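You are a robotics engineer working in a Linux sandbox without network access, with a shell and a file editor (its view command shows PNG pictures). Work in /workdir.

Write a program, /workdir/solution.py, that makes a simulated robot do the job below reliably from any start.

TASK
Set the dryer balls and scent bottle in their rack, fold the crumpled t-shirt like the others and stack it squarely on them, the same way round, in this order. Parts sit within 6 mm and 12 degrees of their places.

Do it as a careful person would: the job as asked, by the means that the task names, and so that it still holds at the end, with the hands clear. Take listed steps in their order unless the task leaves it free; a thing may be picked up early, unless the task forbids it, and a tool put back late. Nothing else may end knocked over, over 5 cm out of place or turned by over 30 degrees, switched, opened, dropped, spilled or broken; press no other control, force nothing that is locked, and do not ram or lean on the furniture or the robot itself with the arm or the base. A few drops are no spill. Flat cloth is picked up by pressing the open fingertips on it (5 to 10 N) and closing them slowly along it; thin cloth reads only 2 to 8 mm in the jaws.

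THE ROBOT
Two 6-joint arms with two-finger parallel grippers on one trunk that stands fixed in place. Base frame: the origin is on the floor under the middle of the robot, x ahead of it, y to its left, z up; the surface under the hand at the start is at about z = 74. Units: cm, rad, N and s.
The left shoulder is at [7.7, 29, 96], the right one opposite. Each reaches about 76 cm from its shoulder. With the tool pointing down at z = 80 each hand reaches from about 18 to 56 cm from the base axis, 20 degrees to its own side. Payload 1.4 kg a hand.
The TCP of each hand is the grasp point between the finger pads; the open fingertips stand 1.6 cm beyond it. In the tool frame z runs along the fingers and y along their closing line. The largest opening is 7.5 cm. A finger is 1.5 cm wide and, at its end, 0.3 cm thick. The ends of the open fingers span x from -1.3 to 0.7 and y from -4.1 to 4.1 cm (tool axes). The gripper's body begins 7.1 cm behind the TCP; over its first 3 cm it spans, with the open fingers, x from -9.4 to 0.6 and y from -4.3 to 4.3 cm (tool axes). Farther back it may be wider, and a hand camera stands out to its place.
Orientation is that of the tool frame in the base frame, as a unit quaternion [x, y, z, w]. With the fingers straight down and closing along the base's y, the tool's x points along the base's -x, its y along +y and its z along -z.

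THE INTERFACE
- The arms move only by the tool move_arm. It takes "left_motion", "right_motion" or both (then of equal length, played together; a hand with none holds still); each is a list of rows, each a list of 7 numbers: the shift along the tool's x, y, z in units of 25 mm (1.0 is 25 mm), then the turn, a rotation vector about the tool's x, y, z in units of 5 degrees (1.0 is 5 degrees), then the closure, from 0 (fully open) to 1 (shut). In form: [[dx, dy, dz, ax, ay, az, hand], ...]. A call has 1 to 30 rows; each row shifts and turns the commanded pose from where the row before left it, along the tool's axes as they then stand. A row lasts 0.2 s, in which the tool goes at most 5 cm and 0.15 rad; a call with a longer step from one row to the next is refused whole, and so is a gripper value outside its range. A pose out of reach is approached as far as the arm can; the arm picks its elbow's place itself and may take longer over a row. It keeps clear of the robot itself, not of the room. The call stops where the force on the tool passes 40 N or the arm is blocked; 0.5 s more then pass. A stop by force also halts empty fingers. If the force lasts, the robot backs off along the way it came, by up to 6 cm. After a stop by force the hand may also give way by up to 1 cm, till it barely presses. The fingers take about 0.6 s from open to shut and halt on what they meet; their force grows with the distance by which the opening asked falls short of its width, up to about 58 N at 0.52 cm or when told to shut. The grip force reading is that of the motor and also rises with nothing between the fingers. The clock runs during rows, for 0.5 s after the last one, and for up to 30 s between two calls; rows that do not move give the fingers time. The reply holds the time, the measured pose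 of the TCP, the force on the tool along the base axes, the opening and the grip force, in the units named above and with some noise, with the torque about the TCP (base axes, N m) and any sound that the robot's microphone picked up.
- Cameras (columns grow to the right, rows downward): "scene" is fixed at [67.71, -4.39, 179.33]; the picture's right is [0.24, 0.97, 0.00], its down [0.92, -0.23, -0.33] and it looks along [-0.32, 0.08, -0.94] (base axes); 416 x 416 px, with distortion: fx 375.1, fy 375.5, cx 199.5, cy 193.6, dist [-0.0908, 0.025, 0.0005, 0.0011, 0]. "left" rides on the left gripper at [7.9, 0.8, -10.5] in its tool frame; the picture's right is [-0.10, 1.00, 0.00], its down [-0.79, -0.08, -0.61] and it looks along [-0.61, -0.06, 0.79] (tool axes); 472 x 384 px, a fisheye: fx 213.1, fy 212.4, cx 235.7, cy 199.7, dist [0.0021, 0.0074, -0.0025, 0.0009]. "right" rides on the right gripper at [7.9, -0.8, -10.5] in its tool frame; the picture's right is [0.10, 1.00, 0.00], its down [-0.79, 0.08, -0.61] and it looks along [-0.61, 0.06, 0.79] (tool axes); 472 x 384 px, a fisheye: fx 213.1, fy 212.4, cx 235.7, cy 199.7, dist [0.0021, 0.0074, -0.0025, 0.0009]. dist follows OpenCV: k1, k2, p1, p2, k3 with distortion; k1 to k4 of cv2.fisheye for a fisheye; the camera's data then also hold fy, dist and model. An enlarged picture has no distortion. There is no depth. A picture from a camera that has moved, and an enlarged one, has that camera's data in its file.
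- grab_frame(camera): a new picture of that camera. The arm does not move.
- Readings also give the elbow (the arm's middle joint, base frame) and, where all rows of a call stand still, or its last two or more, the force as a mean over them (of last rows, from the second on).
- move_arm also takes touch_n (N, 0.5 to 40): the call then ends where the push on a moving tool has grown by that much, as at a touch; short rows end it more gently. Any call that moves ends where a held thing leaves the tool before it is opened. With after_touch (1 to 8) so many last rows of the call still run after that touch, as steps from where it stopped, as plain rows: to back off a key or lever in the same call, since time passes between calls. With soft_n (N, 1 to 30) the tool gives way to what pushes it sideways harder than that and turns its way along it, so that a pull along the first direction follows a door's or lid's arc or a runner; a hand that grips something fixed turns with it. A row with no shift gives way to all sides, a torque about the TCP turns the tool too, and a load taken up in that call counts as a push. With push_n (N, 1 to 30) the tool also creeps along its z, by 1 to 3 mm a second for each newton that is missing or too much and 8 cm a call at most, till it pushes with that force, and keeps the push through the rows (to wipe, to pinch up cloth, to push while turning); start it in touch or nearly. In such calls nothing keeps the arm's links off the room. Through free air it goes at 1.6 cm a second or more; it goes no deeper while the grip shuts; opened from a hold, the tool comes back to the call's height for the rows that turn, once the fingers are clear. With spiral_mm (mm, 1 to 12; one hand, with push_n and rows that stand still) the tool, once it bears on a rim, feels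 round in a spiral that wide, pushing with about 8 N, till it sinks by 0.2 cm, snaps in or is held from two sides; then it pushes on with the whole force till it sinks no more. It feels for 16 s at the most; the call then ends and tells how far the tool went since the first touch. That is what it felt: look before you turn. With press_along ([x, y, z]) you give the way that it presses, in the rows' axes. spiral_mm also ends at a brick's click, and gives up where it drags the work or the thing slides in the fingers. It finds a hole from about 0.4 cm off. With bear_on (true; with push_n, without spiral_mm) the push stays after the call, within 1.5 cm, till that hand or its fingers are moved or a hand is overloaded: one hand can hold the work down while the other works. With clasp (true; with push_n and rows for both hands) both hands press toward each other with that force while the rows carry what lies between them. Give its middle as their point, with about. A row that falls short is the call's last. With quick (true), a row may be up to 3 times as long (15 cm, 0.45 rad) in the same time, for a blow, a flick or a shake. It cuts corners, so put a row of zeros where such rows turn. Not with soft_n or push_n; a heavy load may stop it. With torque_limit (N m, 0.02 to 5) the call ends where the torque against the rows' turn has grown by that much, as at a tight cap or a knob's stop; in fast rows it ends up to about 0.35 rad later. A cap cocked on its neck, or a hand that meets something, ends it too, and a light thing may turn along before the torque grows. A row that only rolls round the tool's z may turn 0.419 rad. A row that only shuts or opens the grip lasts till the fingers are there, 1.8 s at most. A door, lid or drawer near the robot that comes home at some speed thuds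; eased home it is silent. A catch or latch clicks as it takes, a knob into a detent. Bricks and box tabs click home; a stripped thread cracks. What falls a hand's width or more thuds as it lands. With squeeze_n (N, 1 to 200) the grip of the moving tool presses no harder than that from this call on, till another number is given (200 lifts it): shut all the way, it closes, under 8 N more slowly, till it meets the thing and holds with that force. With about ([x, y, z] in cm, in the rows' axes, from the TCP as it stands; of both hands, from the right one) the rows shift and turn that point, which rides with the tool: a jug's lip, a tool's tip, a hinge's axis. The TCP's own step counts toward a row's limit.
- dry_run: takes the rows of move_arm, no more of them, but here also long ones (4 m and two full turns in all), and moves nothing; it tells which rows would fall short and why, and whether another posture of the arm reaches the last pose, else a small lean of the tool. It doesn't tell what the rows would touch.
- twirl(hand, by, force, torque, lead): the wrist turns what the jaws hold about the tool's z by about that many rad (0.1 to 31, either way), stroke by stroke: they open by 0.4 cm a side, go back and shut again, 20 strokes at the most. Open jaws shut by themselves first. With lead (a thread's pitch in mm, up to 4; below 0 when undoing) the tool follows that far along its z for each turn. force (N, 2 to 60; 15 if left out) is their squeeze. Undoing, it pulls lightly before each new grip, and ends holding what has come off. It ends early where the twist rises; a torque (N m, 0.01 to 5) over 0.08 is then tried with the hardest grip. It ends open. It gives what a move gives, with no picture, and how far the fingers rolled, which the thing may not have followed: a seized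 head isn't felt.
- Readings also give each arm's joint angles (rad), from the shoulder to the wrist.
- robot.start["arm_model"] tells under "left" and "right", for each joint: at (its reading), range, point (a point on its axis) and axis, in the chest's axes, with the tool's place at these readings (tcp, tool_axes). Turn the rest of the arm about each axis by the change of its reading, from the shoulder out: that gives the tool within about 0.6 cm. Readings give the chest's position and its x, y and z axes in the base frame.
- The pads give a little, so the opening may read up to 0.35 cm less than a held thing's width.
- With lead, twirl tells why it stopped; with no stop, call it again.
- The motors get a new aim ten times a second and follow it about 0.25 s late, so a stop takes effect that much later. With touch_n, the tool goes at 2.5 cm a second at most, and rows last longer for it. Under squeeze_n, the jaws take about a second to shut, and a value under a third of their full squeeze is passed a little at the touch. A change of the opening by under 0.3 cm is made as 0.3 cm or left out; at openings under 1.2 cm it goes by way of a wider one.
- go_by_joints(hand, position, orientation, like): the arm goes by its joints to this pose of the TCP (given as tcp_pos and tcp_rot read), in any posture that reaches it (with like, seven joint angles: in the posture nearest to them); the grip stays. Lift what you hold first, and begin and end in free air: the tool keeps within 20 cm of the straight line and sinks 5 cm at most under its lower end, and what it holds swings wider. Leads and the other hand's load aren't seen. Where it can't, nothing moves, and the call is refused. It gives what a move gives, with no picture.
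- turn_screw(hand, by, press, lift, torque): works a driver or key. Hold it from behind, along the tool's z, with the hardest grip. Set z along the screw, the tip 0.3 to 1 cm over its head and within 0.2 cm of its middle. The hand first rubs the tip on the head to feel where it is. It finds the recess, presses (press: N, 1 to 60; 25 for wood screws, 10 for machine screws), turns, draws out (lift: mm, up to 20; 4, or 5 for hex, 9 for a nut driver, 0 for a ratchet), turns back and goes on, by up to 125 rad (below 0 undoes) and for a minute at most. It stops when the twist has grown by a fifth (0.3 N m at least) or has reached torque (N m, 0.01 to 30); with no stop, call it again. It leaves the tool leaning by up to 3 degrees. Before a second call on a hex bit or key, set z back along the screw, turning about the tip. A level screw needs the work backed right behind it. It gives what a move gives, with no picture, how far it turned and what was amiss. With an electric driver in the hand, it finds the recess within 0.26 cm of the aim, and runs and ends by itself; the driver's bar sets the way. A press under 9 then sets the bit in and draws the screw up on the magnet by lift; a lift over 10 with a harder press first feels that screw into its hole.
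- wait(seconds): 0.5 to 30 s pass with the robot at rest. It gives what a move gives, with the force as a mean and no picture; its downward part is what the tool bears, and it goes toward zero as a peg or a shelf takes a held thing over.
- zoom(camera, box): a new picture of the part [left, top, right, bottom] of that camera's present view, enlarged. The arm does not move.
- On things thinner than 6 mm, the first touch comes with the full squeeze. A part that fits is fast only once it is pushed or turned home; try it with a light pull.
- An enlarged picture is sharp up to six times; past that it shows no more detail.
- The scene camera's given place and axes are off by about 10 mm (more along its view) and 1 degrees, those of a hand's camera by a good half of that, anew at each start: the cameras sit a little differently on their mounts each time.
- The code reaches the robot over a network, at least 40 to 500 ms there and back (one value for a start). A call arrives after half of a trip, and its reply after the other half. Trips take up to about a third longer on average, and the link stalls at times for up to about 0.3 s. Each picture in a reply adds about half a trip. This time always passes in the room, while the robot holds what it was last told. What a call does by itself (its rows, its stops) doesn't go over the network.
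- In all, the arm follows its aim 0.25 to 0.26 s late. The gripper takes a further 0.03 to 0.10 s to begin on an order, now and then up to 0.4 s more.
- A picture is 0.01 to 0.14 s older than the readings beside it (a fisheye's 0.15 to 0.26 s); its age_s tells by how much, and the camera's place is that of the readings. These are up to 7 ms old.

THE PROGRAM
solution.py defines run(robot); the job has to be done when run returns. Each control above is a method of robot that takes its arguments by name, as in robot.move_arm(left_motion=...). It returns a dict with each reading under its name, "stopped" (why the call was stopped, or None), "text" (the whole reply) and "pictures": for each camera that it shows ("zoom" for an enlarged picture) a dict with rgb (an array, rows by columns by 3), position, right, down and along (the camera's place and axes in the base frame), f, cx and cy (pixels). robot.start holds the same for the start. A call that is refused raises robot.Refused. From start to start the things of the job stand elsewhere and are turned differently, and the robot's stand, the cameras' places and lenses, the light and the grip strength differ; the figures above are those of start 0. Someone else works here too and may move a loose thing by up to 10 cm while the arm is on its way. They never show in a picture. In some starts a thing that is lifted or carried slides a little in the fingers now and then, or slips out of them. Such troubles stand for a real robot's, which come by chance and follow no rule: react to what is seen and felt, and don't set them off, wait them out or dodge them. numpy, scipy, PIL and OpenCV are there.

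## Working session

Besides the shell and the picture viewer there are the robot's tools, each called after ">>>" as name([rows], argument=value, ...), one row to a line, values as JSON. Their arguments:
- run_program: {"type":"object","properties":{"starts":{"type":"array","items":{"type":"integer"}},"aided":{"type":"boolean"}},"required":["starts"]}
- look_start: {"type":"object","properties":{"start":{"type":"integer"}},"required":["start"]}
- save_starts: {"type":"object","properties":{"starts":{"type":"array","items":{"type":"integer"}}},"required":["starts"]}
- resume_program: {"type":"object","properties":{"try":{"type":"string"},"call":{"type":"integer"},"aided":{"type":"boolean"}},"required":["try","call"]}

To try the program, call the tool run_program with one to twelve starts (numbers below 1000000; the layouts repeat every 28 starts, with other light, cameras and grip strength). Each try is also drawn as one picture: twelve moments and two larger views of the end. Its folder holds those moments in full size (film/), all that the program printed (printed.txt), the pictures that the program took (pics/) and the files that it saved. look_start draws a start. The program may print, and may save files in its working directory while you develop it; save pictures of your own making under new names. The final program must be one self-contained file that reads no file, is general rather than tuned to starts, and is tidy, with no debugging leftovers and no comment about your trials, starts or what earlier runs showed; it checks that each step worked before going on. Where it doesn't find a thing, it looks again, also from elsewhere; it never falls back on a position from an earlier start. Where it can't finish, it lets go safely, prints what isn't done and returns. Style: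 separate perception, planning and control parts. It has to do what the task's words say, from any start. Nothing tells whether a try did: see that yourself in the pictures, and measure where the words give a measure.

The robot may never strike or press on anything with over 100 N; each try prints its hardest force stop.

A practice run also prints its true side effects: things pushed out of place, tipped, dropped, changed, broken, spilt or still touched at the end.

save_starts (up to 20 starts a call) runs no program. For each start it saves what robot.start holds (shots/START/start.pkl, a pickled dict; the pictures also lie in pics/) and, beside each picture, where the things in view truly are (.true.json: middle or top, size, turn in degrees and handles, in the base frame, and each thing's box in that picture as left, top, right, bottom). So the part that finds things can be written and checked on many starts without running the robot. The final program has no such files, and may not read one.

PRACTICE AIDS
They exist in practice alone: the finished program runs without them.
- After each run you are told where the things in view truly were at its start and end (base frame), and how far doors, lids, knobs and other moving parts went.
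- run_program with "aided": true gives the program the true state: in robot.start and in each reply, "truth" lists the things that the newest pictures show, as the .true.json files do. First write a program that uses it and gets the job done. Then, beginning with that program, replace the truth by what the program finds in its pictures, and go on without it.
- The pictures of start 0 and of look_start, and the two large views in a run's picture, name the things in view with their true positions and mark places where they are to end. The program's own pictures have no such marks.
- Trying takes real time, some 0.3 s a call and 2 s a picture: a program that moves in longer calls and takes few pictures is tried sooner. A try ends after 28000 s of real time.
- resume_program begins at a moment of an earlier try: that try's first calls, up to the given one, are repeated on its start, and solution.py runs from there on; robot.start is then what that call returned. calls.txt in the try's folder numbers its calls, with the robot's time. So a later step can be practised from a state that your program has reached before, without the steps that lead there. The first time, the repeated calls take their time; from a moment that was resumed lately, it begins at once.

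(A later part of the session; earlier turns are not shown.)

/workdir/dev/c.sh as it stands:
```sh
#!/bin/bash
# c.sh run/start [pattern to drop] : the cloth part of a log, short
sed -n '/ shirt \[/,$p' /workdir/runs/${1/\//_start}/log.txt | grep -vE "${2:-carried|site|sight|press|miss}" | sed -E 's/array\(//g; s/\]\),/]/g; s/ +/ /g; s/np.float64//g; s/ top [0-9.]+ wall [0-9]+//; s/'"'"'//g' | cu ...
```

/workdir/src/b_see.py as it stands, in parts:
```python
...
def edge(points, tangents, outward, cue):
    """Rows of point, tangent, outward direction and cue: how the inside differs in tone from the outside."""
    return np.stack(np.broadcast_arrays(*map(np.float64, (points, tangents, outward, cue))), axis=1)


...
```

```bash
cd /workdir; for s in 1 3 5; do echo "=== $s"; dev/c.sh 052/$s 'carried|site|sight|press|miss|shut|dry' 200; done; cat dev/spy.py dev/st.py
```

```text
=== 1
282 391.9 shirt [ 62.1 -19.8] area 343 collar [ 68.1 -12.5] 227 0.45 body 228 2.59 False TRUE c [ 61.8 -19.5 76.2] open 0.22 neck [ 66.6 -16.3 74.2]
283 391.9 pinch {left: ([58.2, -8.4] 0, 44, 0.2), right: ([ 52.2, -21.5] -65, -24, 0.6)}
327 459.4 shirt [ 53.1 -11.2] area 1232 collar [40.5 4. ] 312 0.15 body 310 1.24 False TRUE c [ 53.5 -11.9 74.6] open 0.77 neck [40.9 3.1 74.2]
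328 459.4 pinch {left: ([51.4, 8.3] 14, 0, 1.0), right: ([34.9, -6.7] 69, 0, 1.0)}
345 497.6 shirt [51.5 0.7] area 1414 collar [28.6 -0.2] 2 0.18 body 3 0.79 False TRUE c [50.1 0.8 74.6] open 0.87 neck [30.1 -0.1 74.2]
345 497.6 flat? hem [44.2 44.6 44.9 44.5 45.2] sides [16.1 16.3 15.9 16.2 15.9 15.9 16. 15.3] area 1414
347 497.6 strip [28.5 -0.3] [-16.2 -18.2 -19.5 -19.2 -16. -16. -16. -15.8] [15.2 17.8 18.4 17.9 16.1 16.3 16. 15.5] TRUE c [50.1 0.8 74.6] open 0.87 neck [30.1 -0.1 74.2]
347 497.6 pinch {left: ([70. , 16.3] 3, 44, 0.5)}
357 517.1 crease 9.1 held [42.4 5.4] [40 41 42 43] [9.1 9.3 9.2 9.4]
362 526.4 strip [29.1 0.3] [-16.5 -18.6 -19.9 -19.3 -16. -15.9 -15.9 -15.6] [13.9 17.2 17.4 16.7 13.3 12.1 10.1 9.7] TRUE c [50.6 0.6 74.7] open 0.79 neck [30.6 0.5 74.2]
362 526.4 PRINT Folding a side in: the hands cannot reach the shirt.
364 526.4 strip [29.1 0.3] [-16.6 -18.6 -19.9 -19.3 -16. -15.9 -15.9 -15.6] [13.9 17.2 17.4 16.7 13.3 12.1 10.1 9.7] TRUE c [50.6 0.6 74.7] open 0.79 neck [30.6 0.5 74.2]
364 526.4 PRINT Folding a side in: the hands cannot reach the shirt.
366 526.4 strip [29. 0.3] [-16.5 -18.5 -19.9 -19.3 -16. -16. -15.9 -15.6] [14.1 17.1 17.4 16.8 13.3 12.1 10. 9.7] TRUE c [50.6 0.6 74.7] open 0.79 neck [30.6 0.5 74.2]
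366 526.4 PRINT Folding a side in: the hands cannot reach the shirt.
366 526.4 PRINT Not done: the bottle not in the rack; folding a side in did not work
=== 3
201 291.5 shirt [ 61.5 -21.2] area 328 collar [ 65.8 -13. ] 240 0.45 body 240 2.57 False TRUE c [ 61.4 -20.5 76.2] open 0.22 neck [ 65.4 -16.3 74.2]
202 291.5 pinch {left: ([ 55.1, -11.3] -6, 44, -0.5), right: ([ 52.2, -25. ] -58, -12, 0.7)}
222 329.1 shirt [ 52.4 -14.5] area 1174 collar [43.1 3.6] 302 0.15 body 299 1.24 False TRUE c [ 52.9 -13.5 74.7] open 0.76 neck [43.2 3.1 74.2]
223 329.1 pinch {left: ([54.7, 5.9] -3, 24, 0.6), right: ([35.7, -5.7] 60, 0, 1.0)}
241 365.0 shirt [52.8 -5.9] area 1378 collar [30.3 -8.1] 7 0.10 body 7 0.53 False TRUE c [51.1 -5.6 74.6] open 0.88 neck [31.4 -7.3 74.2]
241 365.0 flat? hem [44.1 44. 44. 43.8 44.2] sides [16. 15.5 15.9 15.7 15.6 15.9 15.2 16. ] area 1378
243 365.0 strip [30.4 -8.2] [-14.7 -17.2 -18.5 -19.3 -16. -16. -15.7 -15.5] [16.6 18.5 18.7 18.2 15.5 15.6 15.9 15.9] TRUE c [51.1 -5.6 74.6] open 0.88 neck [31.4 -7.3 74.2]
243 365.0 PRINT Folding a side in: the hands cannot reach the shirt.
245 365.0 strip [30.4 -8.1] [-14.5 -17.4 -18.6 -19.3 -16. -16. -15.7 -15.5] [16.7 18.5 18.7 18.1 15.4 15.6 15.9 16. ] TRUE c [51.1 -5.6 74.6] open 0.88 neck [31.4 -7.3 74.2]
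245 365.0 PRINT Folding a side in: the hands cannot reach the shirt.
247 365.0 strip [30.3 -8.1] [-14.7 -17.3 -18.6 -19.3 -16. -16. -15.7 -15.5] [16.5 18.5 18.7 18.2 15.5 15.6 15.9 15.9] TRUE c [51.1 -5.6 74.6] open 0.88 neck [31.4 -7.3 74.2]
247 365.0 PRINT Folding a side in: the hands cannot reach the shirt.
247 365.0 PRINT Not done: folding a side in did not work
=== 5
239 391.0 shirt [ 51.9 -35.9] area 336 collar [ 57.4 -28.3] 230 0.46 body 231 2.59 False TRUE c [ 52.2 -34. 76.2] open 0.22 neck [ 56.7 -30.5 74.2]
239 391.0 tug [-1.4 7.9]
239 391.0 pinch {right: ([ 47.4, -24.8] 17, 0, 1.0)}
252 414.7 shirt [ 49.9 -30.3] area 428 collar [ 56.1 -22.5] 221 0.34 body 178 2.86 False TRUE c [ 49.6 -27.8 76. ] open 0.28 neck [ 55. -26.1 74.2]
253 414.7 pinch {left: ([ 44.9, -16.6] 7, 44, 0.4), right: ([ 38.7, -31.1] -68, -24, 0.6)}
273 454.5 shirt [ 51. -32.4] area 1142 collar [ 37.9 -18.5] 317 0.13 body 312 1.37 False TRUE c [ 52.1 -31. 74.7] open 0.73 neck [ 38.5 -17.8 74.2]
274 454.5 pinch {left: ([ 48.3, -13.1] -11, 31, 0.1), right: ([ 33.3, -29.3] 255, 0, 0.9)}
290 494.8 shirt [ 52.4 -26.1] area 1362 collar [ 31.8 -35.5] 18 0.21 body 26 0.76 False TRUE c [ 50.7 -24.7 74.6] open 0.86 neck [ 32.8 -33.1 74.2]
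290 494.8 flat? hem [42.9 43.3 43.5 43.5 44.2] sides [16.1 15.3 16.3 15.9 16. 16.5 16. 16.1] area 1362
292 494.8 strip [ 31.7 -35.4] [-17. -18.5 -19.3 -19.9 -16.2 -16.4 -16.3 -16. ] [ 9.5 14.1 18.3 18.4 14.9 15.6 16.5 16.2] TRUE c [ 50.7 -24.7 74.6] open 0.86 neck [ 32.8 -33.1 74.2]
292 494.8 pinch {right: ([62. , -3.8] 25, 38, 0.5)}
301 512.4 crease 9.1 held [41.2 4.6] [39 40 41 42] [10. 9.9 9.8 9.7]
303 513.5 crease 9.1 held [41.3 3.2] [39 40 41 42] [8.9 8.9 8.9 8.8]
308 522.1 strip [ 31.9 -34.4] [-17.5 -18.7 -19.7 -20. -16. -16. -15.8 -15.4] [10. 14.3 18.4 19.4 13.3 11.5 9.6 9.2] TRUE c [ 51.4 -24.4 74.7] open 0.79 neck [ 33.2 -32.3 74.2]
308 522.1 PRINT Folding a side in: the hands cannot reach the shirt.
310 522.1 strip [ 31.9 -34.4] [-17.5 -18.7 -19.7 -20. -16. -16. -15.8 -15.5] [10. 14.3 18.4 19.4 13.3 11.5 9.6 9.2] TRUE c [ 51.4 -24.4 74.7] open 0.79 neck [ 33.2 -32.3 74.2]
310 522.1 PRINT Folding a side in: the hands cannot reach the shirt.
312 522.1 strip [ 31.9 -34.5] [-17.5 -18.7 -19.7 -20. -16. -16. -15.8 -15.5] [10.1 14.3 18. 19.4 13.3 11.5 9.6 9.2] TRUE c [ 51.4 -24.4 74.7] open 0.79 neck [ 33.2 -32.3 74.2]
312 522.1 PRINT Folding a side in: the hands cannot reach the shirt.
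312 522.1 PRINT Not done: folding a side in did not work


import time, pickle
np.set_printoptions(precision=1, suppress=True, linewidth=200)
_LOG = open('log.txt', 'a'); _S = {'t': 0, 'truth': [], 'n': 0, 'T0': time.time()}
def log(*a): print('%3d %5.1f' % (_S['n'], _S['t']), *a, file=_LOG, flush=True)
def tr(name, p):
    T = [np.array(t['centre']) for t in _S['truth'] if name in t['name']]
    return 'true-seen %s' % (min(T, key=lambda c: length(c - p)) - p) if T else ''
class spy:
    def __init__(s, robot): s.r = robot; s.start = robot.start; s.Refused = robot.Refused
    def __getattr__(s, n):
        def call(**k):
            r = getattr(s.r, n)(**k); _S['n'] += 1; _S['t'] = r.get('time_s', _S['t'])
            if r.get('pictures'): _S['truth'] = r.get('truth', [])
            return r
        return call
_print = print
def print(*a, **k):
    _print(*a, **k)
    if 'file' not in k: log('PRINT', *a)
def keep(view, wood):
    d = {k: v for k, v in vars(view).items() if k not in ('tone', 'lit')}
    if d['tool'] is not None: d['tool'] = tuple(d['tool'])
    pickle.dump((_S['n'], d, wood, _S['truth']), open('views.pkl', 'ab'))
def tb():
    R = [t for t in _S['truth'] if 'rack' in t['name']]; B = [t for t in _S['truth'] if 'bottle' in t['name']]
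    if not R or not B: return ''
    c = np.array(B[0]['centre']); s = min((at(Frame(R[0]['centre'], R[0]['yaw'] + k).world(SOCKET), RACK_Z + 3.2) for k in (0, 180)), key=lambda p: length(p - c))
    return 'TRUE middle-socket %s tilt %s' % (c - s, B[0]['tilt'])
def _shirt(): return next((t for t in _S['truth'] if 'lies_open' in t), None)
def _pile(): return max((t for t in _S['truth'] if 'folded' in t['name'] and 'lies_open' not in t), key=lambda t: t['centre'][2], default=None)
def ts():
    t = _shirt()
    return 'TRUE c %s open %.2f neck %s top %.1f wall %.0f' % (np.array(t['centre']), t['lies_open'], np.array(t['neck']), t['top_z'], time.time() - _S['T0']) if t else ''
def tp(F):
    t = _pile()
    return 'TRUE-seen %s %.1f' % (np.array(t['centre'][:2]) - F.origin, wrap(t['yaw'] + 90 - F.heading)) if t else ''
def te():
    t, p = _shirt(), _pile()
    if not t or not p: return ''
    F = Frame(p['centre'], p['yaw'] + 90)
    return 'ON PILE centre %s neck %s corners %s hem %s' % (F.local(t['centre']), F.local(t['neck']), F.local(t['corners']).ravel(), F.local(t['own_corners'][:2]).ravel())
def lit(x):
    if isinstance(x, Frame): return 'Frame(%r, %r)' % (x.origin.tolist(), x.heading)
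    if isinstance(x, np.ndarray): return 'np.array(%r, %r).reshape(%r)' % (x.tolist(), x.dtype.name, x.shape)
    if isinstance(x, np.generic): return repr(x.item())
    if isinstance(x, dict): return '{%s}' % ', '.join('%r: %s' % (k, lit(v)) for k, v in x.items())
    if hasattr(x, '_fields'): return '%s(%s)' % (type(x).__name__, ', '.join(map(lit, x)))
    if isinstance(x, list): return '[%s]' % ', '.join(map(lit, x))
    if isinstance(x, tuple): return '(%s,)' % ', '.join(map(lit, x)) if x else '()'
    return repr(x)
def mark(name, f):
    skip = ('robot', 'reading', 'arms', 'eyes', 'place', 'hands', 'site', 'scene_camera', 'chance')
    state = {k: {n: v for n, v in vars(o).items() if n not in skip} for k, o in dict(place=f.place, arms=f.arms, eyes=f.eyes, hands=f.hands, fold=f).items()}
    open('marks.txt', 'a').write('%s %d %s\n' % (name, _S['n'], lit(state)))
def restore(robot, n, state):
    _S['n'] = n; robot = spy(robot); place = Workplace.__new__(Workplace); arms = place.arms = Arms.__new__(Arms); eyes = place.eyes = Eyes.__new__(Eyes)
    arms.robot = eyes.robot = robot; eyes.arms = arms; arms.reading = robot.wait(seconds=.5); eyes.scene_camera = View(robot.grab_frame(camera='scene')['pictures']['scene'])
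    f = Folding(place)
    for k, o in dict(place=place, arms=arms, eyes=eyes, hands=f.hands, fold=f).items(): vars(o).update(state[k])
    f.site = Site(place.table, place.rack, place.pile, eyes.scene())
    return f
_run = run
def run(robot):
    try: _run(robot)
    except Exception as e:
        import traceback; t = traceback.extract_tb(e.__traceback__); print('CRASH', repr(e), [(f.name, f.lineno) for f in t[-4:]])
exec(open('/workdir/dev/lib.py').read())
class Obj: pass
def state(run,name='spread',k=0):
    L=[l for l in open('/workdir/runs/'+run.replace('/','_start')+'/marks.txt') if l.startswith(name+' ')]
    return eval(L[k].split(' ',2)[2])
class Hands(ClothHands):
    def __init__(s,place): s.place=place; s.offsets={h:[] for h in SIDE}; s.held={}
    def plan(s,options,waypoints):
        r=plan_carries(options,waypoints,s.place.obstacles())
        if not r: return -math.inf,None,None
        s.paths=r[0][2]; s.gap=min(map(arm_gap,*s.paths.values())) if len(options)==2 else 9
        return r[0] if s.gap>2.5 else (-math.inf,None,None)
def folding(run,name='spread',k=0):
    S=state(run,name,k); p=Workplace.__new__(Workplace); vars(p).update(S['place']); f=Folding.__new__(Folding); vars(f).update(S['fold']); f.place=p; f.hands=Hands(p); f.chance=np.random.default_rng(0)
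    f.site=Site(p.table,p.rack,p.pile,View(cam.load(int(run.split('/')[1]))['pictures']['scene'])); return f
def shirt_at(f,run,n): return find_shirt(getview(run,n),(50,-8),45,f.place.pile)
```

```bash
cd /workdir; for s in 0 1 3 4 5 6 11 14 18 22 23 26; do echo "=== $s"; grep -E "site" runs/052_start$s/log.txt | tail -1 | cut -c1-150; grep -B1 "flat?" runs/052_start$s/log.txt | sed -E 's/ +/ /g' | cut -c1-150 | tail -2; done; cat dev/lay.py | head -40
```

```text
=== 0
154 234.4    site [27.5 -7.5  5. ] [ 6.5 26.2  3.4 13.7  2.8  5.4  8.2  5.5 11. ]
195 313.2 shirt [48.5 -5.7] area 1319 collar [26.6 -7. ] 5 0.24 body 6 0.41 False TRUE c [48.4 -5.6 74.6] open 0.85 neck [28.9 -7.6 74.2] top 77.2 wal
195 313.2 flat? hem [44.3 43.6 42.8 41.6 43.9] sides [15.9 15.2 15.6 15.4 15. 15.4 14.1 14.9] area 1319
=== 1
279 387.4    site [30.5  0.   0. ] [ 2.  28.5  0.8 18.2  0.1  2.5  7.   2.5  7. ]
345 497.6 shirt [51.5 0.7] area 1414 collar [28.6 -0.2] 2 0.18 body 3 0.79 False TRUE c [50.1 0.8 74.6] open 0.87 neck [30.1 -0.1 74.2] top 76.9 wall 
345 497.6 flat? hem [44.2 44.6 44.9 44.5 45.2] sides [16.1 16.3 15.9 16.2 15.9 15.9 16. 15.3] area 1414
=== 3
198 287.3    site [30.5 -7.5  5. ] [ 4.6 19.8 -0.1 17.5 -0.1  2.6  5.6  2.6  8.2]
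241 365.0 shirt [52.8 -5.9] area 1378 collar [30.3 -8.1] 7 0.10 body 7 0.53 False TRUE c [51.1 -5.6 74.6] open 0.88 neck [31.4 -7.3 74.2] top 76.5 wal
241 365.0 flat? hem [44.1 44. 44. 43.8 44.2] sides [16. 15.5 15.9 15.7 15.6 15.9 15.2 16. ] area 1378
=== 4
182 284.4    site [26.  0.  0.] [ 5.2  7.6  2.5  6.5  4.5  6.9 11.1  6.9 11.1]
256 392.1 shirt [48.8 0.5] area 1338 collar [26.4 -1.3] 6 0.18 body 4 0.52 False TRUE c [48.1 0.3 74.7] open 0.83 neck [28.6 -1.4 74.2] top 77.4 wall 
256 392.1 flat? hem [44.4 43.6 43.4 44. 44.5] sides [16.1 16.1 16.2 15.7 15.6 15.6 14.4 14.7] area 1338
=== 5
236 386.8    site [ 29. -39.  30.] [ 0.9 18.2  0.6 13.1  1.6  6.6  0.2  6.5 13.4]
290 494.8 shirt [ 52.4 -26.1] area 1362 collar [ 31.8 -35.5] 18 0.21 body 26 0.76 False TRUE c [ 50.7 -24.7 74.6] open 0.86 neck [ 32.8 -33.1 74.2] to
290 494.8 flat? hem [42.9 43.3 43.5 43.5 44.2] sides [16.1 15.3 16.3 15.9 16. 16.5 16. 16.1] area 1362
=== 6
190 339.6    site [ 27.5 -24.   15. ] [ 3.5 21.6  1.  13.6  2.5  4.7  3.6  6.2 13.2]
233 430.1 shirt [ 50. -21.5] area 1273 collar [ 28.7 -24.2] 8 0.17 body 9 0.45 False TRUE c [ 49.4 -19.1 74.7] open 0.83 neck [ 30. -22.4 74.2] top 77
233 430.1 flat? hem [42.6 42.7 42.1 42.5 43.8] sides [15. 14.7 15. 14.7 14. 14.7 13.8 14.4] area 1273
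=== 11
203 333.7    site [ 24.5 -10.5   0. ] [ 2.7 26.8  1.  14.   2.4  4.6  7.2 10.5 16. ]
260 431.3 shirt [ 47.3 -10.8] area 1329 collar [ 25.4 -10.5] -1 0.24 body -0 0.85 False TRUE c [ 46.5 -12. 74.6] open 0.83 neck [ 27.1 -12. 74.2] top 
260 431.3 flat? hem [39.6 41.3 43.4 43.8 44.1] sides [16.5 15.7 16.2 16.2 16.2 16.3 15.6 16.2] area 1329
=== 14
175 268.8    site [29.  0.  0.] [ 4.4 35.4 -0.2 18.2  1.6  4.   8.3  4.   8.3]
315 475.5 shirt [52.1 -6.4] area 1290 collar [ 31. -12.9] 14 0.25 body 372 0.63 False TRUE c [51.4 -6.2 74.7] open 0.84 neck [ 32.2 -12.5 74.2] top 77
315 475.5 flat? hem [41.2 42.3 44.2 44.4 44.4] sides [14.9 15.1 14.8 15. 14.7 14.7 14.1 14.5] area 1290
=== 18
192 283.0    site [ 27.5 -24.   15. ] [ 4.2 17.1  2.   2.9  2.5  4.7  3.6  6.2 13.2]
425 606.0 shirt [ 49.3 -19.4] area 1255 collar [ 28.3 -22.8] 5 0.12 body 14 0.65 False TRUE c [ 48.6 -18.4 74.7] open 0.81 neck [ 29.9 -22.5 74.2] top
425 606.0 flat? hem [42.2 41.3 41.2 41.2 41.6] sides [15.6 14.2 15.4 15.1 14.9 15.4 14.4 15.9] area 1255
=== 22
142 240.4    site [26.  3.  0.] [ 3.7 15.1  2.5  6.5  3.6  7.6 12.3  6.   9.8]
217 364.7 shirt [50.4 6.4] area 1296 collar [28.5 4.4] 7 0.16 body 361 0.56 False TRUE c [49.7 6.2 74.7] open 0.82 neck [30.5 4.2 74.2] top 77.2 wall 
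217 364.7 flat? hem [43. 41.9 42.4 42.5 44.2] sides [16.3 16.4 16.4 15.8 15.6 15.7 14.5 14.6] area 1296
=== 23
150 235.9    site [27.5 -7.5  5. ] [ 2.7 25.9  3.4  9.5  2.8  5.4  8.2  5.5 11. ]
324 565.2 shirt [48.5 -5. ] area 1327 collar [27.1 0.7] 343 0.29 body 9 0.46 False TRUE c [47.1 -4.2 74.7] open 0.86 neck [27.3 -7.4 74.2] top 77.1 wa
324 565.2 flat? hem [42.4 44.9 43.3 41.3 39.3] sides [17.3 15.4 16.6 17. 15. 18. 14.2 18.3] area 1327
=== 26
153 223.2    site [27.5 -6.   5. ] [ 4.2 16.5  2.9 14.7  2.5  5.9  8.9  5.2 10.5]
223 328.9 shirt [49.3 -3.7] area 1376 collar [26.7 -6.5] 9 0.11 body 8 0.61 False TRUE c [48.6 -3.1 74.5] open 0.88 neck [28.8 -6.3 74.2] top 76.5 wal
223 328.9 flat? hem [44.5 44.3 44. 43.2 44.4] sides [16.1 15.9 16.1 16.1 16.1 16.2 15.8 15.8] area 1376
from cam import *
X0=[25,28,25,31,18,25,25,20,20,13,26,20,30,25,29,29,31,19,15,20,15,29,15,19,15,20,26,15]
PILE=[(54,-53,0),(52,-48,8),(43,-55,-22),(59,-51,-15),(49,-41,20),(46,-73,-25),(50,-63,8),(39,-48,16),(48,-47,0),(36.5,-42,-4),(50,-50,18),(52,-45,2),(48,-53,8),(47,-59,15),(60,-43,-3),(55,-55,-5),(55,-54,12),(47,-38,-31),(38,-62,25),(43.5,-48,25),(42,-51,-20),(58,-38,0),(42,-37,-15),(51,-43,2),(43,-42,20),(46,-49,0),(50,-40,-5),(44,-53,8)]
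def rect(c,s,a):
    a=np.radians(a); R=np.array([[np.cos(a),-np.sin(a)],[np.sin(a),np.cos(a)]])
    return np.array(c[:2])+np.array([[-1,-1],[1,-1],[1,1],[-1,1]])*np.array(s[:2])/2@R.T
RACK=[[t for t in truth(i) if 'rack' in t['name']][0] for i in range(28)]
if __name__=='__main__':
    ims=[]; s=1.9
    px=lambda P:np.round(np.stack([(58-np.asarray(P)[...,1])*s,(95-np.asarray(P)[...,0])*s],-1)).astype(np.int32)
    for i in range(28):
        im=np.full((int(95*s),int(146*s),3),255,np.uint8)
        cv2.rectangle(im,tuple(px((X0[i]+60,58))),tuple(px((X0[i],-88))),(230,210,170),-1)
        r=RACK[i]; cv2.fillPoly(im,[px(rect(r['centre'],r['size'],r['yaw']))],(100,50,20))
        cv2.fillPoly(im,[px(rect(PILE[i],(22.9,18.9),PILE[i][2]))],(20,130,130))
        for t in truth(i):
            if 'lies_open' in t: cv2.circle(im,tuple(px(t['centre'][:2])),int(10*s),(20,160,160),1)
        for sg,c in((1,(255,0,0)),(-1,(0,0,255))): cv2.circle(im,tuple(px((6,30*sg))),int(66*s),c,1); cv2.circle(im,tuple(px((6,30*sg))),3,c,-1)
        cv2.line(im,tuple(px((0,0))),tuple(px((95,0))),(150,150,150))
        cv2.putText(im,str(i),(4,14),0,.5,(0,0,0)); im[:,-1]=0; im[-1]=0; ims.append(im)
    save('a',grid(ims,6))
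```

```bash
cd /workdir; cat dev/lib.py dev/m.py dev/mock.py dev/t29.py dev/t20.py; cat dev/ed.py
```

```text
import glob,numpy as np
np.set_printoptions(precision=2,suppress=True,linewidth=220)
for _f in sorted(glob.glob('/workdir/src/*.py')): exec(compile(open(_f).read(),_f,'exec'))
import cam,pickle,json,time
def show(plan,*marks,vals=None,s=1):
    L=np.stack([plan.light+plan.warm/3-plan.green/3,plan.light+plan.warm/3+plan.green*2/3,plan.light-plan.warm*2/3-plan.green/3],-1)+np.array([4.95,4.77,4.5])
    im=np.clip(np.exp(L),0,255).astype(np.uint8) if vals is None else np.repeat(np.uint8(np.clip(vals,0,1)*255)[...,None],3,-1)
    im[~plan.seen]//=3; im=cv2.resize(im,None,fx=s,fy=s)
    for k,m in enumerate(marks):
        for q in np.reshape(m,(-1,2)):
            i,j=((q-plan.origin)/plan.step+.5)*s; cv2.circle(im,(int(j),int(i)),2,[(255,0,0),(0,0,255),(255,255,0),(255,0,255)][k%4],-1)
    return im[::-1,::-1].copy()
def handview(i,e,h):
    s=cam.load(i); tool=Pose(np.array(s[h+'_tcp_pos']),Rotation.from_quat(s[h+'_tcp_rot']).as_matrix())
    v=View(s['pictures'][h]); ME=mount_error(v,tool); W=wood_tone(v)
    tool=Pose(*e['pose'][h]); v=View(e['pic'],W); v.position=v.position+tool.rot@ME; v.tool=tool; v.opening=e['opening'][h]
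    return v
def draw(v,rgb,*sets,s=2,box=None):
    im=cv2.resize((255*(rgb/255.)**.75).astype(np.uint8),None,fx=s,fy=s,interpolation=cv2.INTER_CUBIC)
    for k,P in enumerate(sets):
        for u in v.pixels(P).reshape(-1,2):
            if np.abs(u).max()<2000: cv2.circle(im,tuple(np.int32((u+.5)*s)),1,[(0,255,0),(255,0,0),(0,0,255)][k],-1)
    return im
log=lambda *a:None
def views(run):
    out={}; f=open('/workdir/runs/'+run.replace('/','_start')+'/views.pkl','rb')
    while True:
        try: r=pickle.load(f); out[r[0]]=r
        except EOFError: return out
def getview(run,call):
    V=views(run); n,d,wood,truth=V[max(k for k in V if k<=call)]; p=cam.loadpic(cam.picfile(run,n)); v=View(p,wood); vars(v).update(d); v.rgb=p['rgb']; v.truth=truth
    if v.tool is not None: v.tool=Pose(*v.tool)
    return v
import sys,glob
from cam import *
# m.py run:pic ... [c=l,t,r,b] [s=scale] [n=cols]
o=dict(c='0,0,472,384',s='0.85',n='4'); ims=[]
for a in sys.argv[1:]:
    if '=' in a: o[a[0]]=a[2:]
for a in sys.argv[1:]:
    if '=' in a: continue
    r,ps=a.split(':'); r=r.replace('/','_start')
    for p in ps.split(','):
        f=picfile(r,int(p)); l,t,rr,b=map(int,o['c'].split(',')); im=cv2.imread(f)[...,::-1]
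        im=im[t:b,l:rr] if im.shape[1]==472 else cv2.resize(im,(b-t,b-t),interpolation=cv2.INTER_AREA)
        s=float(o['s']); im=cv2.resize(im,None,fx=s,fy=s,interpolation=cv2.INTER_CUBIC if s>1 else cv2.INTER_AREA); im=(255*(im/255.)**.75).astype(np.uint8)
        cv2.putText(im,a.split(':')[0][-6:]+':'+p,(4,14),0,.45,(255,255,0)); ims.append(im)
save('a',grid(ims,min(int(o['n']),len(ims))))
# smoke test of the cloth part with ideal arms and replayed pictures
import sys,os; os.chdir('/tmp'); sys.path.insert(0,'/workdir/dev')
exec(open("/workdir/dev/lib.py").read())
exec(open('/workdir/dev/spy.py').read().replace("open('log.txt', 'a')","sys.stdout"))
mark=keep=lambda *a:None
RUN='048/0'; line=[l for l in open('/workdir/runs/048_start0/marks.txt') if l.startswith('spread')][0]; state=eval(line.split(' ',2)[2])
class Fake:
    Refused=ValueError
    def __init__(s): s.start=cam.load(0); s.p=dict(state['arms']['aim']); s.o={h:7.5 for h in SIDE}
    def r(s,**k):
        d=dict(stopped=None,time_s=0,text='every',pictures=s.start['pictures'])
        for h,(p,R) in s.p.items(): d.update({h+'_tcp_pos':[p[0],p[1],max(p[2],74-(R@FINGERTIP)[2])],h+'_tcp_rot':Rotation.from_matrix(R).as_quat(),h+'_opening':s.o[h],h+'_ft_force':[0,0,0],h+'_joint angles':[0]*7})
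        return d
    def move_arm(s,**k):
        for h in SIDE:
            for row in k.get(h+'_motion',[]):
                assert length(row[:3])<=2 and length(row[3:6])*5<8.6 and len(k[h+'_motion'])<=30
                p,R=s.p[h]; s.p[h]=Pose(p+R@np.array(row[:3])*2.5,R@turn_about(np.radians(5)*np.array(row[3:6]))); s.o[h]=max(.2,7.5*(1-row[6]))
        return s.r()
    def dry_run(s,**k): assert len(k['left_motion'])<=30; return s.r()
    wait=grab_frame=go_by_joints=r
f=restore(Fake(),0,{k:{n:v for n,v in d.items() if n!='shakes'} for k,d in state.items()})
seq=iter(eval(sys.argv[1]) if len(sys.argv)>1 else [159,187,203,203,218,232,244,257]+[280]*9)
def look():
    n=next(seq); print('LOOK',n); return find_shirt(getview(RUN,n),(48,-8),36,f.place.pile)
f.place.look_at_shirt=look; f.eyes.zoom=lambda *a:getview(RUN,270); f.eyes.hand=lambda h:getview(RUN,303 if f.arms.aim['right'].pos[2]<0 else 277)
f.hands.sight=lambda h,s,spot:spot; f.hands.miss=lambda *a:np.zeros(3); f.place.find_pile=lambda:None; f.place.look_at_pile=lambda *a:True
t=time.time(); _print(f.run(),time.time()-t)
exec(open('st.py').read())
class Stop(Exception): pass
def pinch(shirt,p,*a):
    print('  pinch',p and {h:(q.spot[:2],int(q.yaw),q.tilt,round(q.score,1)) for h,q in p.items()},'gap %.1f'%f.hands.gap); raise Stop
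def T(fn,*a):
    t=time.time(); f.hands.pinch=pinch; f.hands.rehearse=lambda *a:None
    try: print(fn(*a))
    except Stop: pass
    print('  %.1fs'%(time.time()-t))
mark=lambda *a:None; ts=lambda:''
f=folding('050/6'); sh=shirt_at(f,'050/6',219); T(f.lay_by_shoulders,sh,find_collar(sh)[0])
sh=shirt_at(f,'050/6',275); T(lambda:any(f.shake_out(sh,p) for p in corner_pairs(sh,find_body(sh)[0],f.chance)))
sh=shirt_at(f,'050/6',348); T(lambda:any(f.shake_out(sh,p) for p in corner_pairs(sh,None,f.chance))); T(f.fetch,sh)
f=folding('050/4'); sh=shirt_at(f,'050/4',174); T(f.open_heap,sh); sh=shirt_at(f,'050/4',319); T(f.lay_by_shoulders,sh,find_body(sh)[0])
f=folding('050/14','half'); f.place.look_at_shirt=lambda:shirt_at(f,'050/14',269); T(f.fold_in_half)
from lib import *
import lay,sys
log=lambda *a: print(*a,end=' ')
for f in ('e_plan_cloth',): exec(open(f'/workdir/src/{f}.py').read())
ims=[]; s=1.9; px=lambda P:np.round(np.stack([(58-np.asarray(P)[...,1])*s,(95-np.asarray(P)[...,0])*s],-1)).astype(np.int32)
for i in range(28):
    r=lay.RACK[i]; rack=Frame(r['centre'],r['yaw']); pile=Frame(lay.PILE[i],lay.PILE[i][2]); T=Table(lay.X0[i],lay.X0[i]+60,-80,50)
    S=Site(T,rack,pile,View(cam.load(i)['pictures']['scene'])); t=time.time(); A=S.for_shaking; B=S.for_folding; print(i)
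    im=np.full((int(95*s),int(146*s),3),255,np.uint8); cv2.rectangle(im,tuple(px((T.far,58))),tuple(px((T.near,-88))),(230,210,170),-1)
    cv2.fillPoly(im,[px(lay.rect(r['centre'],r['size'],r['yaw']))],(100,50,20)); cv2.fillPoly(im,[px(pile.world(FOLDED_OUTLINE))],(20,130,130))
    cv2.polylines(im,[px(B[0].world(SHIRT_OUTLINE))],True,(0,0,255)); cv2.polylines(im,[px(A[0].world([(0,20),(0,-22),(-29,-10),(-29,5),(-10,19)]))],True,(255,0,0))
    cv2.putText(im,str(i),(4,14),0,.5,(0,0,0)); im[:,-1]=0; im[-1]=0; ims.append(im)
print(time.time()-t); cam.save('a',cam.grid(ims,6))
def sub(f,*pairs):
    f='/workdir/src/'+f.replace('.py','')+'.py'; s=open(f).read()
    for a,b in zip(pairs[::2],pairs[1::2]):
        assert s.count(a)==1,(f,s.count(a),a[:70]); s=s.replace(a,b)
    open(f,'w').write(s)
def between(f,a,b,new):
    f='/workdir/src/'+f.replace('.py','')+'.py'; s=open(f).read(); assert s.count(a)==1,(f,s.count(a),a); i=s.index(a); j=s.index(b,i+1) if b else len(s)
    open(f,'w').write(s[:i]+new+s[j:])
```

```bash
cd /workdir; for s in 0 26; do echo "=== $s"; sed -n '/   half/,$p' runs/052_start$s/log.txt | sed -E 's/array\(//g; s/\]\),/]/g; s/ +/ /g; s/np.float64//g; s/ top [0-9.]+ wall [0-9]+//; s/'"'"'//g' | cut -c1-230 | head -34; done
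```

```text
=== 0
264 414.0 half [27.6 -6.7] 4.0 strip 42.8 {left: [28.5, 0.7, 74. ] right: [ 29.7, -13.9, 74. ])}
267 424.2 sight left [57.8 2.5] guess [-0.1 -0. -0. ] offset [ 0.1 0. -0.1] 1.00
268 424.2 sight right [ 58.8 -11.6] guess [1.4 1. 0. ] offset [1.3 1.1 0.1] 1.00
269 427.8 pinch {left: ([28.5, 0.7] 263, 44, 0.4), right: ([ 29.7, -13.9] 103, 0, 0.9)}
271 430.1 sight left [28.5 0.7] guess [ 0.3 -0.2 -0. ] offset [ 0.7 0.6 -0.2] 0.99
272 430.1 sight right [ 29.7 -13.9] guess [ 0.9 0.7 -0. ] offset [ 0.9 1. -0. ] 1.00
275 434.8 press 0 {left: lag 1.3 F 15, right: lag 1.9 F 17}
276 434.8 miss left [ 0.4 0.4 -0. ] 1.00 z 73.6
277 434.8 miss right [-0.3 -0.1 0. ] 1.00 z 74.3
278 437.8 !! STOP stopped in row 1 (left hand): the force on the tool passed its limit at 40 N (the readings are from after the stop); the commanded pose is now the measured one {left: [28.4, 1.8, 75.2] right: [ 32.1, -13.1, 76.2]
278 437.8 shut [0.77, 0.24]
279 440.1 carried {left: ([ 0.1, 0.1, -0.8] 0.0), right: ([ 0.2, -0.3, -0.7] 0.26)}
279 440.1 PRINT Folding the shirt in half: the left hand holds no cloth.
287 452.1 strip [27.6 -6.6] [ 1.6 -13.6 -15. -14.7 -14.5 -12.7 -11.3 -11.3] [ 3.3 5. 6.8 7.7 9.6 10.7 -10.7 -10.7] TRUE c [46.2 -9.7 75.6] open 0.34 neck [ 51.9 -14.2 77.5]
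288 452.1 half [27.5 -5.9] -7.3 strip 32.8 {left: [38.3, 0.1, 74. ] right: [ 37.8, -14.6, 74. ])}
291 461.4 sight left [49.1 -1.5] guess [ 0.3 -0. -0. ] offset [ 0.2 -0. -0.3] 0.70
292 461.4 sight right [ 47.3 -15.6] guess [ 0.9 0.8 -0. ] offset [0.8 0.7 0.5] 0.72
293 464.3 pinch {left: ([38.3, 0.1] 252, 44, 0.4), right: ([ 37.8, -14.6] 92, 0, 0.9)}
295 466.6 sight left [38.3 0.1] guess [ 0.5 0.2 -0. ] offset [ 0.1 -0.3 -0.5] 0.63
296 466.6 sight right [ 37.8 -14.6] guess [ 0.8 0.8 -0. ] offset [ 1.5 1.2 -0.6] 0.69
299 471.6 press 0 {left: lag 1.9 F 11, right: lag 2.9 F 16}
300 471.6 miss left [ 0.9 1. -0. ] 0.95 z 73.8
301 471.6 miss right [-0.4 -0.1 -0. ] 0.67 z 74.4
308 480.1 press 1 {left: lag 1.2 F 6}
309 480.1 miss left [ 1.1 0.5 -0. ] 1.00 z 73.8
316 487.8 press 1 {left: lag 1.2 F 7}
317 487.8 miss left [-0. 0.3 -0. ] 1.00 z 73.9
318 491.4 shut [0.0, 0.36]
324 497.5 press 1 {left: lag 1.3 F 6}
325 497.5 miss left [-0.1 0.7 -0. ] 1.00 z 73.9
326 500.4 shut [0.0]
333 507.8 press 1 {left: lag 1.3 F 7}
334 507.8 miss left [ 0.8 0.3 -0. ] 1.00 z 74.0
339 513.8 press 1 {left: lag 1.3 F 6}
=== 26
299 435.3 half [28.4 -5.6] 6.5 strip 43.9 {left: [29.6, 1.9, 74. ] right: [ 30.5, -12.7, 74. ])}
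302 445.2 sight left [59.3 5.1] guess [ 0.8 0.2 -0. ] offset [1. 0.7 0.1] 1.00
303 445.2 sight right [60.9 -9. ] guess [1.2 1.8 0. ] offset [ 1.1 2.3 -0.1] 0.99
304 448.9 pinch {left: ([29.6, 1.9] 266, 44, 0.4), right: ([ 30.5, -12.7] 106, 0, 0.9)}
306 451.1 sight left [29.6 1.9] guess [ 0.9 0.1 -0. ] offset [0.8 0.3 0.1] 0.98
307 451.1 sight right [ 30.5 -12.7] guess [ 0.9 1.6 -0. ] offset [ 1. 2.3 -0. ] 1.00
310 455.7 press 0 {left: lag 1.9 F 21, right: lag 2.0 F 15}
311 455.7 miss left [-0. 1. -0.1] 1.00 z 74.4
312 455.7 miss right [ 0. -0.6 -0. ] 1.00 z 74.4
313 458.4 !! SHORT {left hand out of reach, approached as far as the arm can: row 3 (row 3: the arm would meet the other arm; short by 2.0 cm and 0.0 rad)} {left: [29.9, 3.3, 77.6] right: [ 31.7, -11. , 76. ])}
313 458.4 PRINT Folding the shirt in half: the arm fell short of a pose.
319 468.2 strip [28.4 -5.7] [ -8.1 -8.6 -9.1 -9.5 -10.1 -10.9 -10.6 -9.8] [ 9.3 8.8 9.5 9.7 10.6 10.3 10.1 9.7] TRUE c [50.1 -2.3 74.8] open 0.53 neck [30.5 -5.6 74.2]
320 468.2 half [28.4 -5.7] 6.7 strip 43.8 {left: [29.7, 1.8, 74. ] right: [ 30.5, -12.8, 74. ])}
323 478.1 sight left [59.2 5.1] guess [1. 0.7 0. ] offset [1.3 0.8 0.4] 1.00
324 478.1 sight right [60.9 -9.1] guess [ 1.1 2.3 -0. ] offset [1.3 2.4 0. ] 0.98
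325 481.6 pinch {left: ([29.7, 1.8] 266, 44, 0.4), right: ([ 30.5, -12.8] 106, 0, 0.9)}
327 484.1 sight left [29.7 1.8] guess [ 0.7 1.3 -0. ] offset [1. 0.4 0.2] 1.00
328 484.1 sight right [ 30.5 -12.8] guess [1.3 1.4 0. ] offset [ 1. 1.8 -0. ] 1.00
331 488.7 press 0 {left: lag 1.7 F 19, right: lag 2.0 F 16}
332 488.7 miss left [-0.1 1.4 -0. ] 1.00 z 74.4
333 488.7 miss right [-0.1 -0.4 -0. ] 1.00 z 74.4
334 491.2 !! SHORT {left hand out of reach, approached as far as the arm can: row 2 (row 2: the arm would meet the other arm; short by 0.6 cm and 0.0 rad)} {left: [30.2, 3.2, 77.4] right: [ 31.6, -11.2, 76. ])}
334 491.2 PRINT Folding the shirt in half: the arm fell short of a pose.
340 500.0 strip [28.4 -5.7] [ -8.1 -8.6 -9.1 -9.5 -10.1 -10.8 -10.6 -9.8] [ 9.3 8.8 9.7 9.7 10.6 10.3 10.1 9.7] TRUE c [50.1 -2.3 74.8] open 0.53 neck [30.4 -5.6 74.2]
341 500.0 half [28.4 -5.7] 6.7 strip 43.9 {left: [29.6, 1.8, 74. ] right: [ 30.5, -12.8, 74. ])}
344 509.6 sight left [59.3 5.1] guess [1.2 0.8 0. ] offset [1.3 0.8 0.3] 1.00
345 509.6 sight right [60.9 -9. ] guess [ 1.2 2.4 -0. ] offset [1.2 2.4 0.1] 0.99
346 513.3 pinch {left: ([29.6, 1.8] 266, 44, 0.4), right: ([ 30.5, -12.8] 106, 0, 0.9)}
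348 515.5 sight left [29.6 1.8] guess [0.9 1.8 0. ] offset [0.9 0.5 0. ] 1.00
349 515.5 sight right [ 30.5 -12.8] guess [1.1 1.4 0. ] offset [ 0.9 1.9 -0.1] 1.00
352 520.1 press 0 {left: lag 1.9 F 23, right: lag 2.2 F 18}
353 520.1 miss left [-0.1 1.3 -0. ] 1.00 z 74.4
354 520.1 miss right [-0.1 -0.4 -0. ] 1.00 z 74.4
355 522.6 !! SHORT {left hand out of reach, approached as far as the arm can: row 2 (row 2: the arm would meet the other arm; short by 0.4 cm and 0.0 rad)} {left: [29.9, 3.2, 77.4] right: [ 31.7, -11.3, 76. ])}
```

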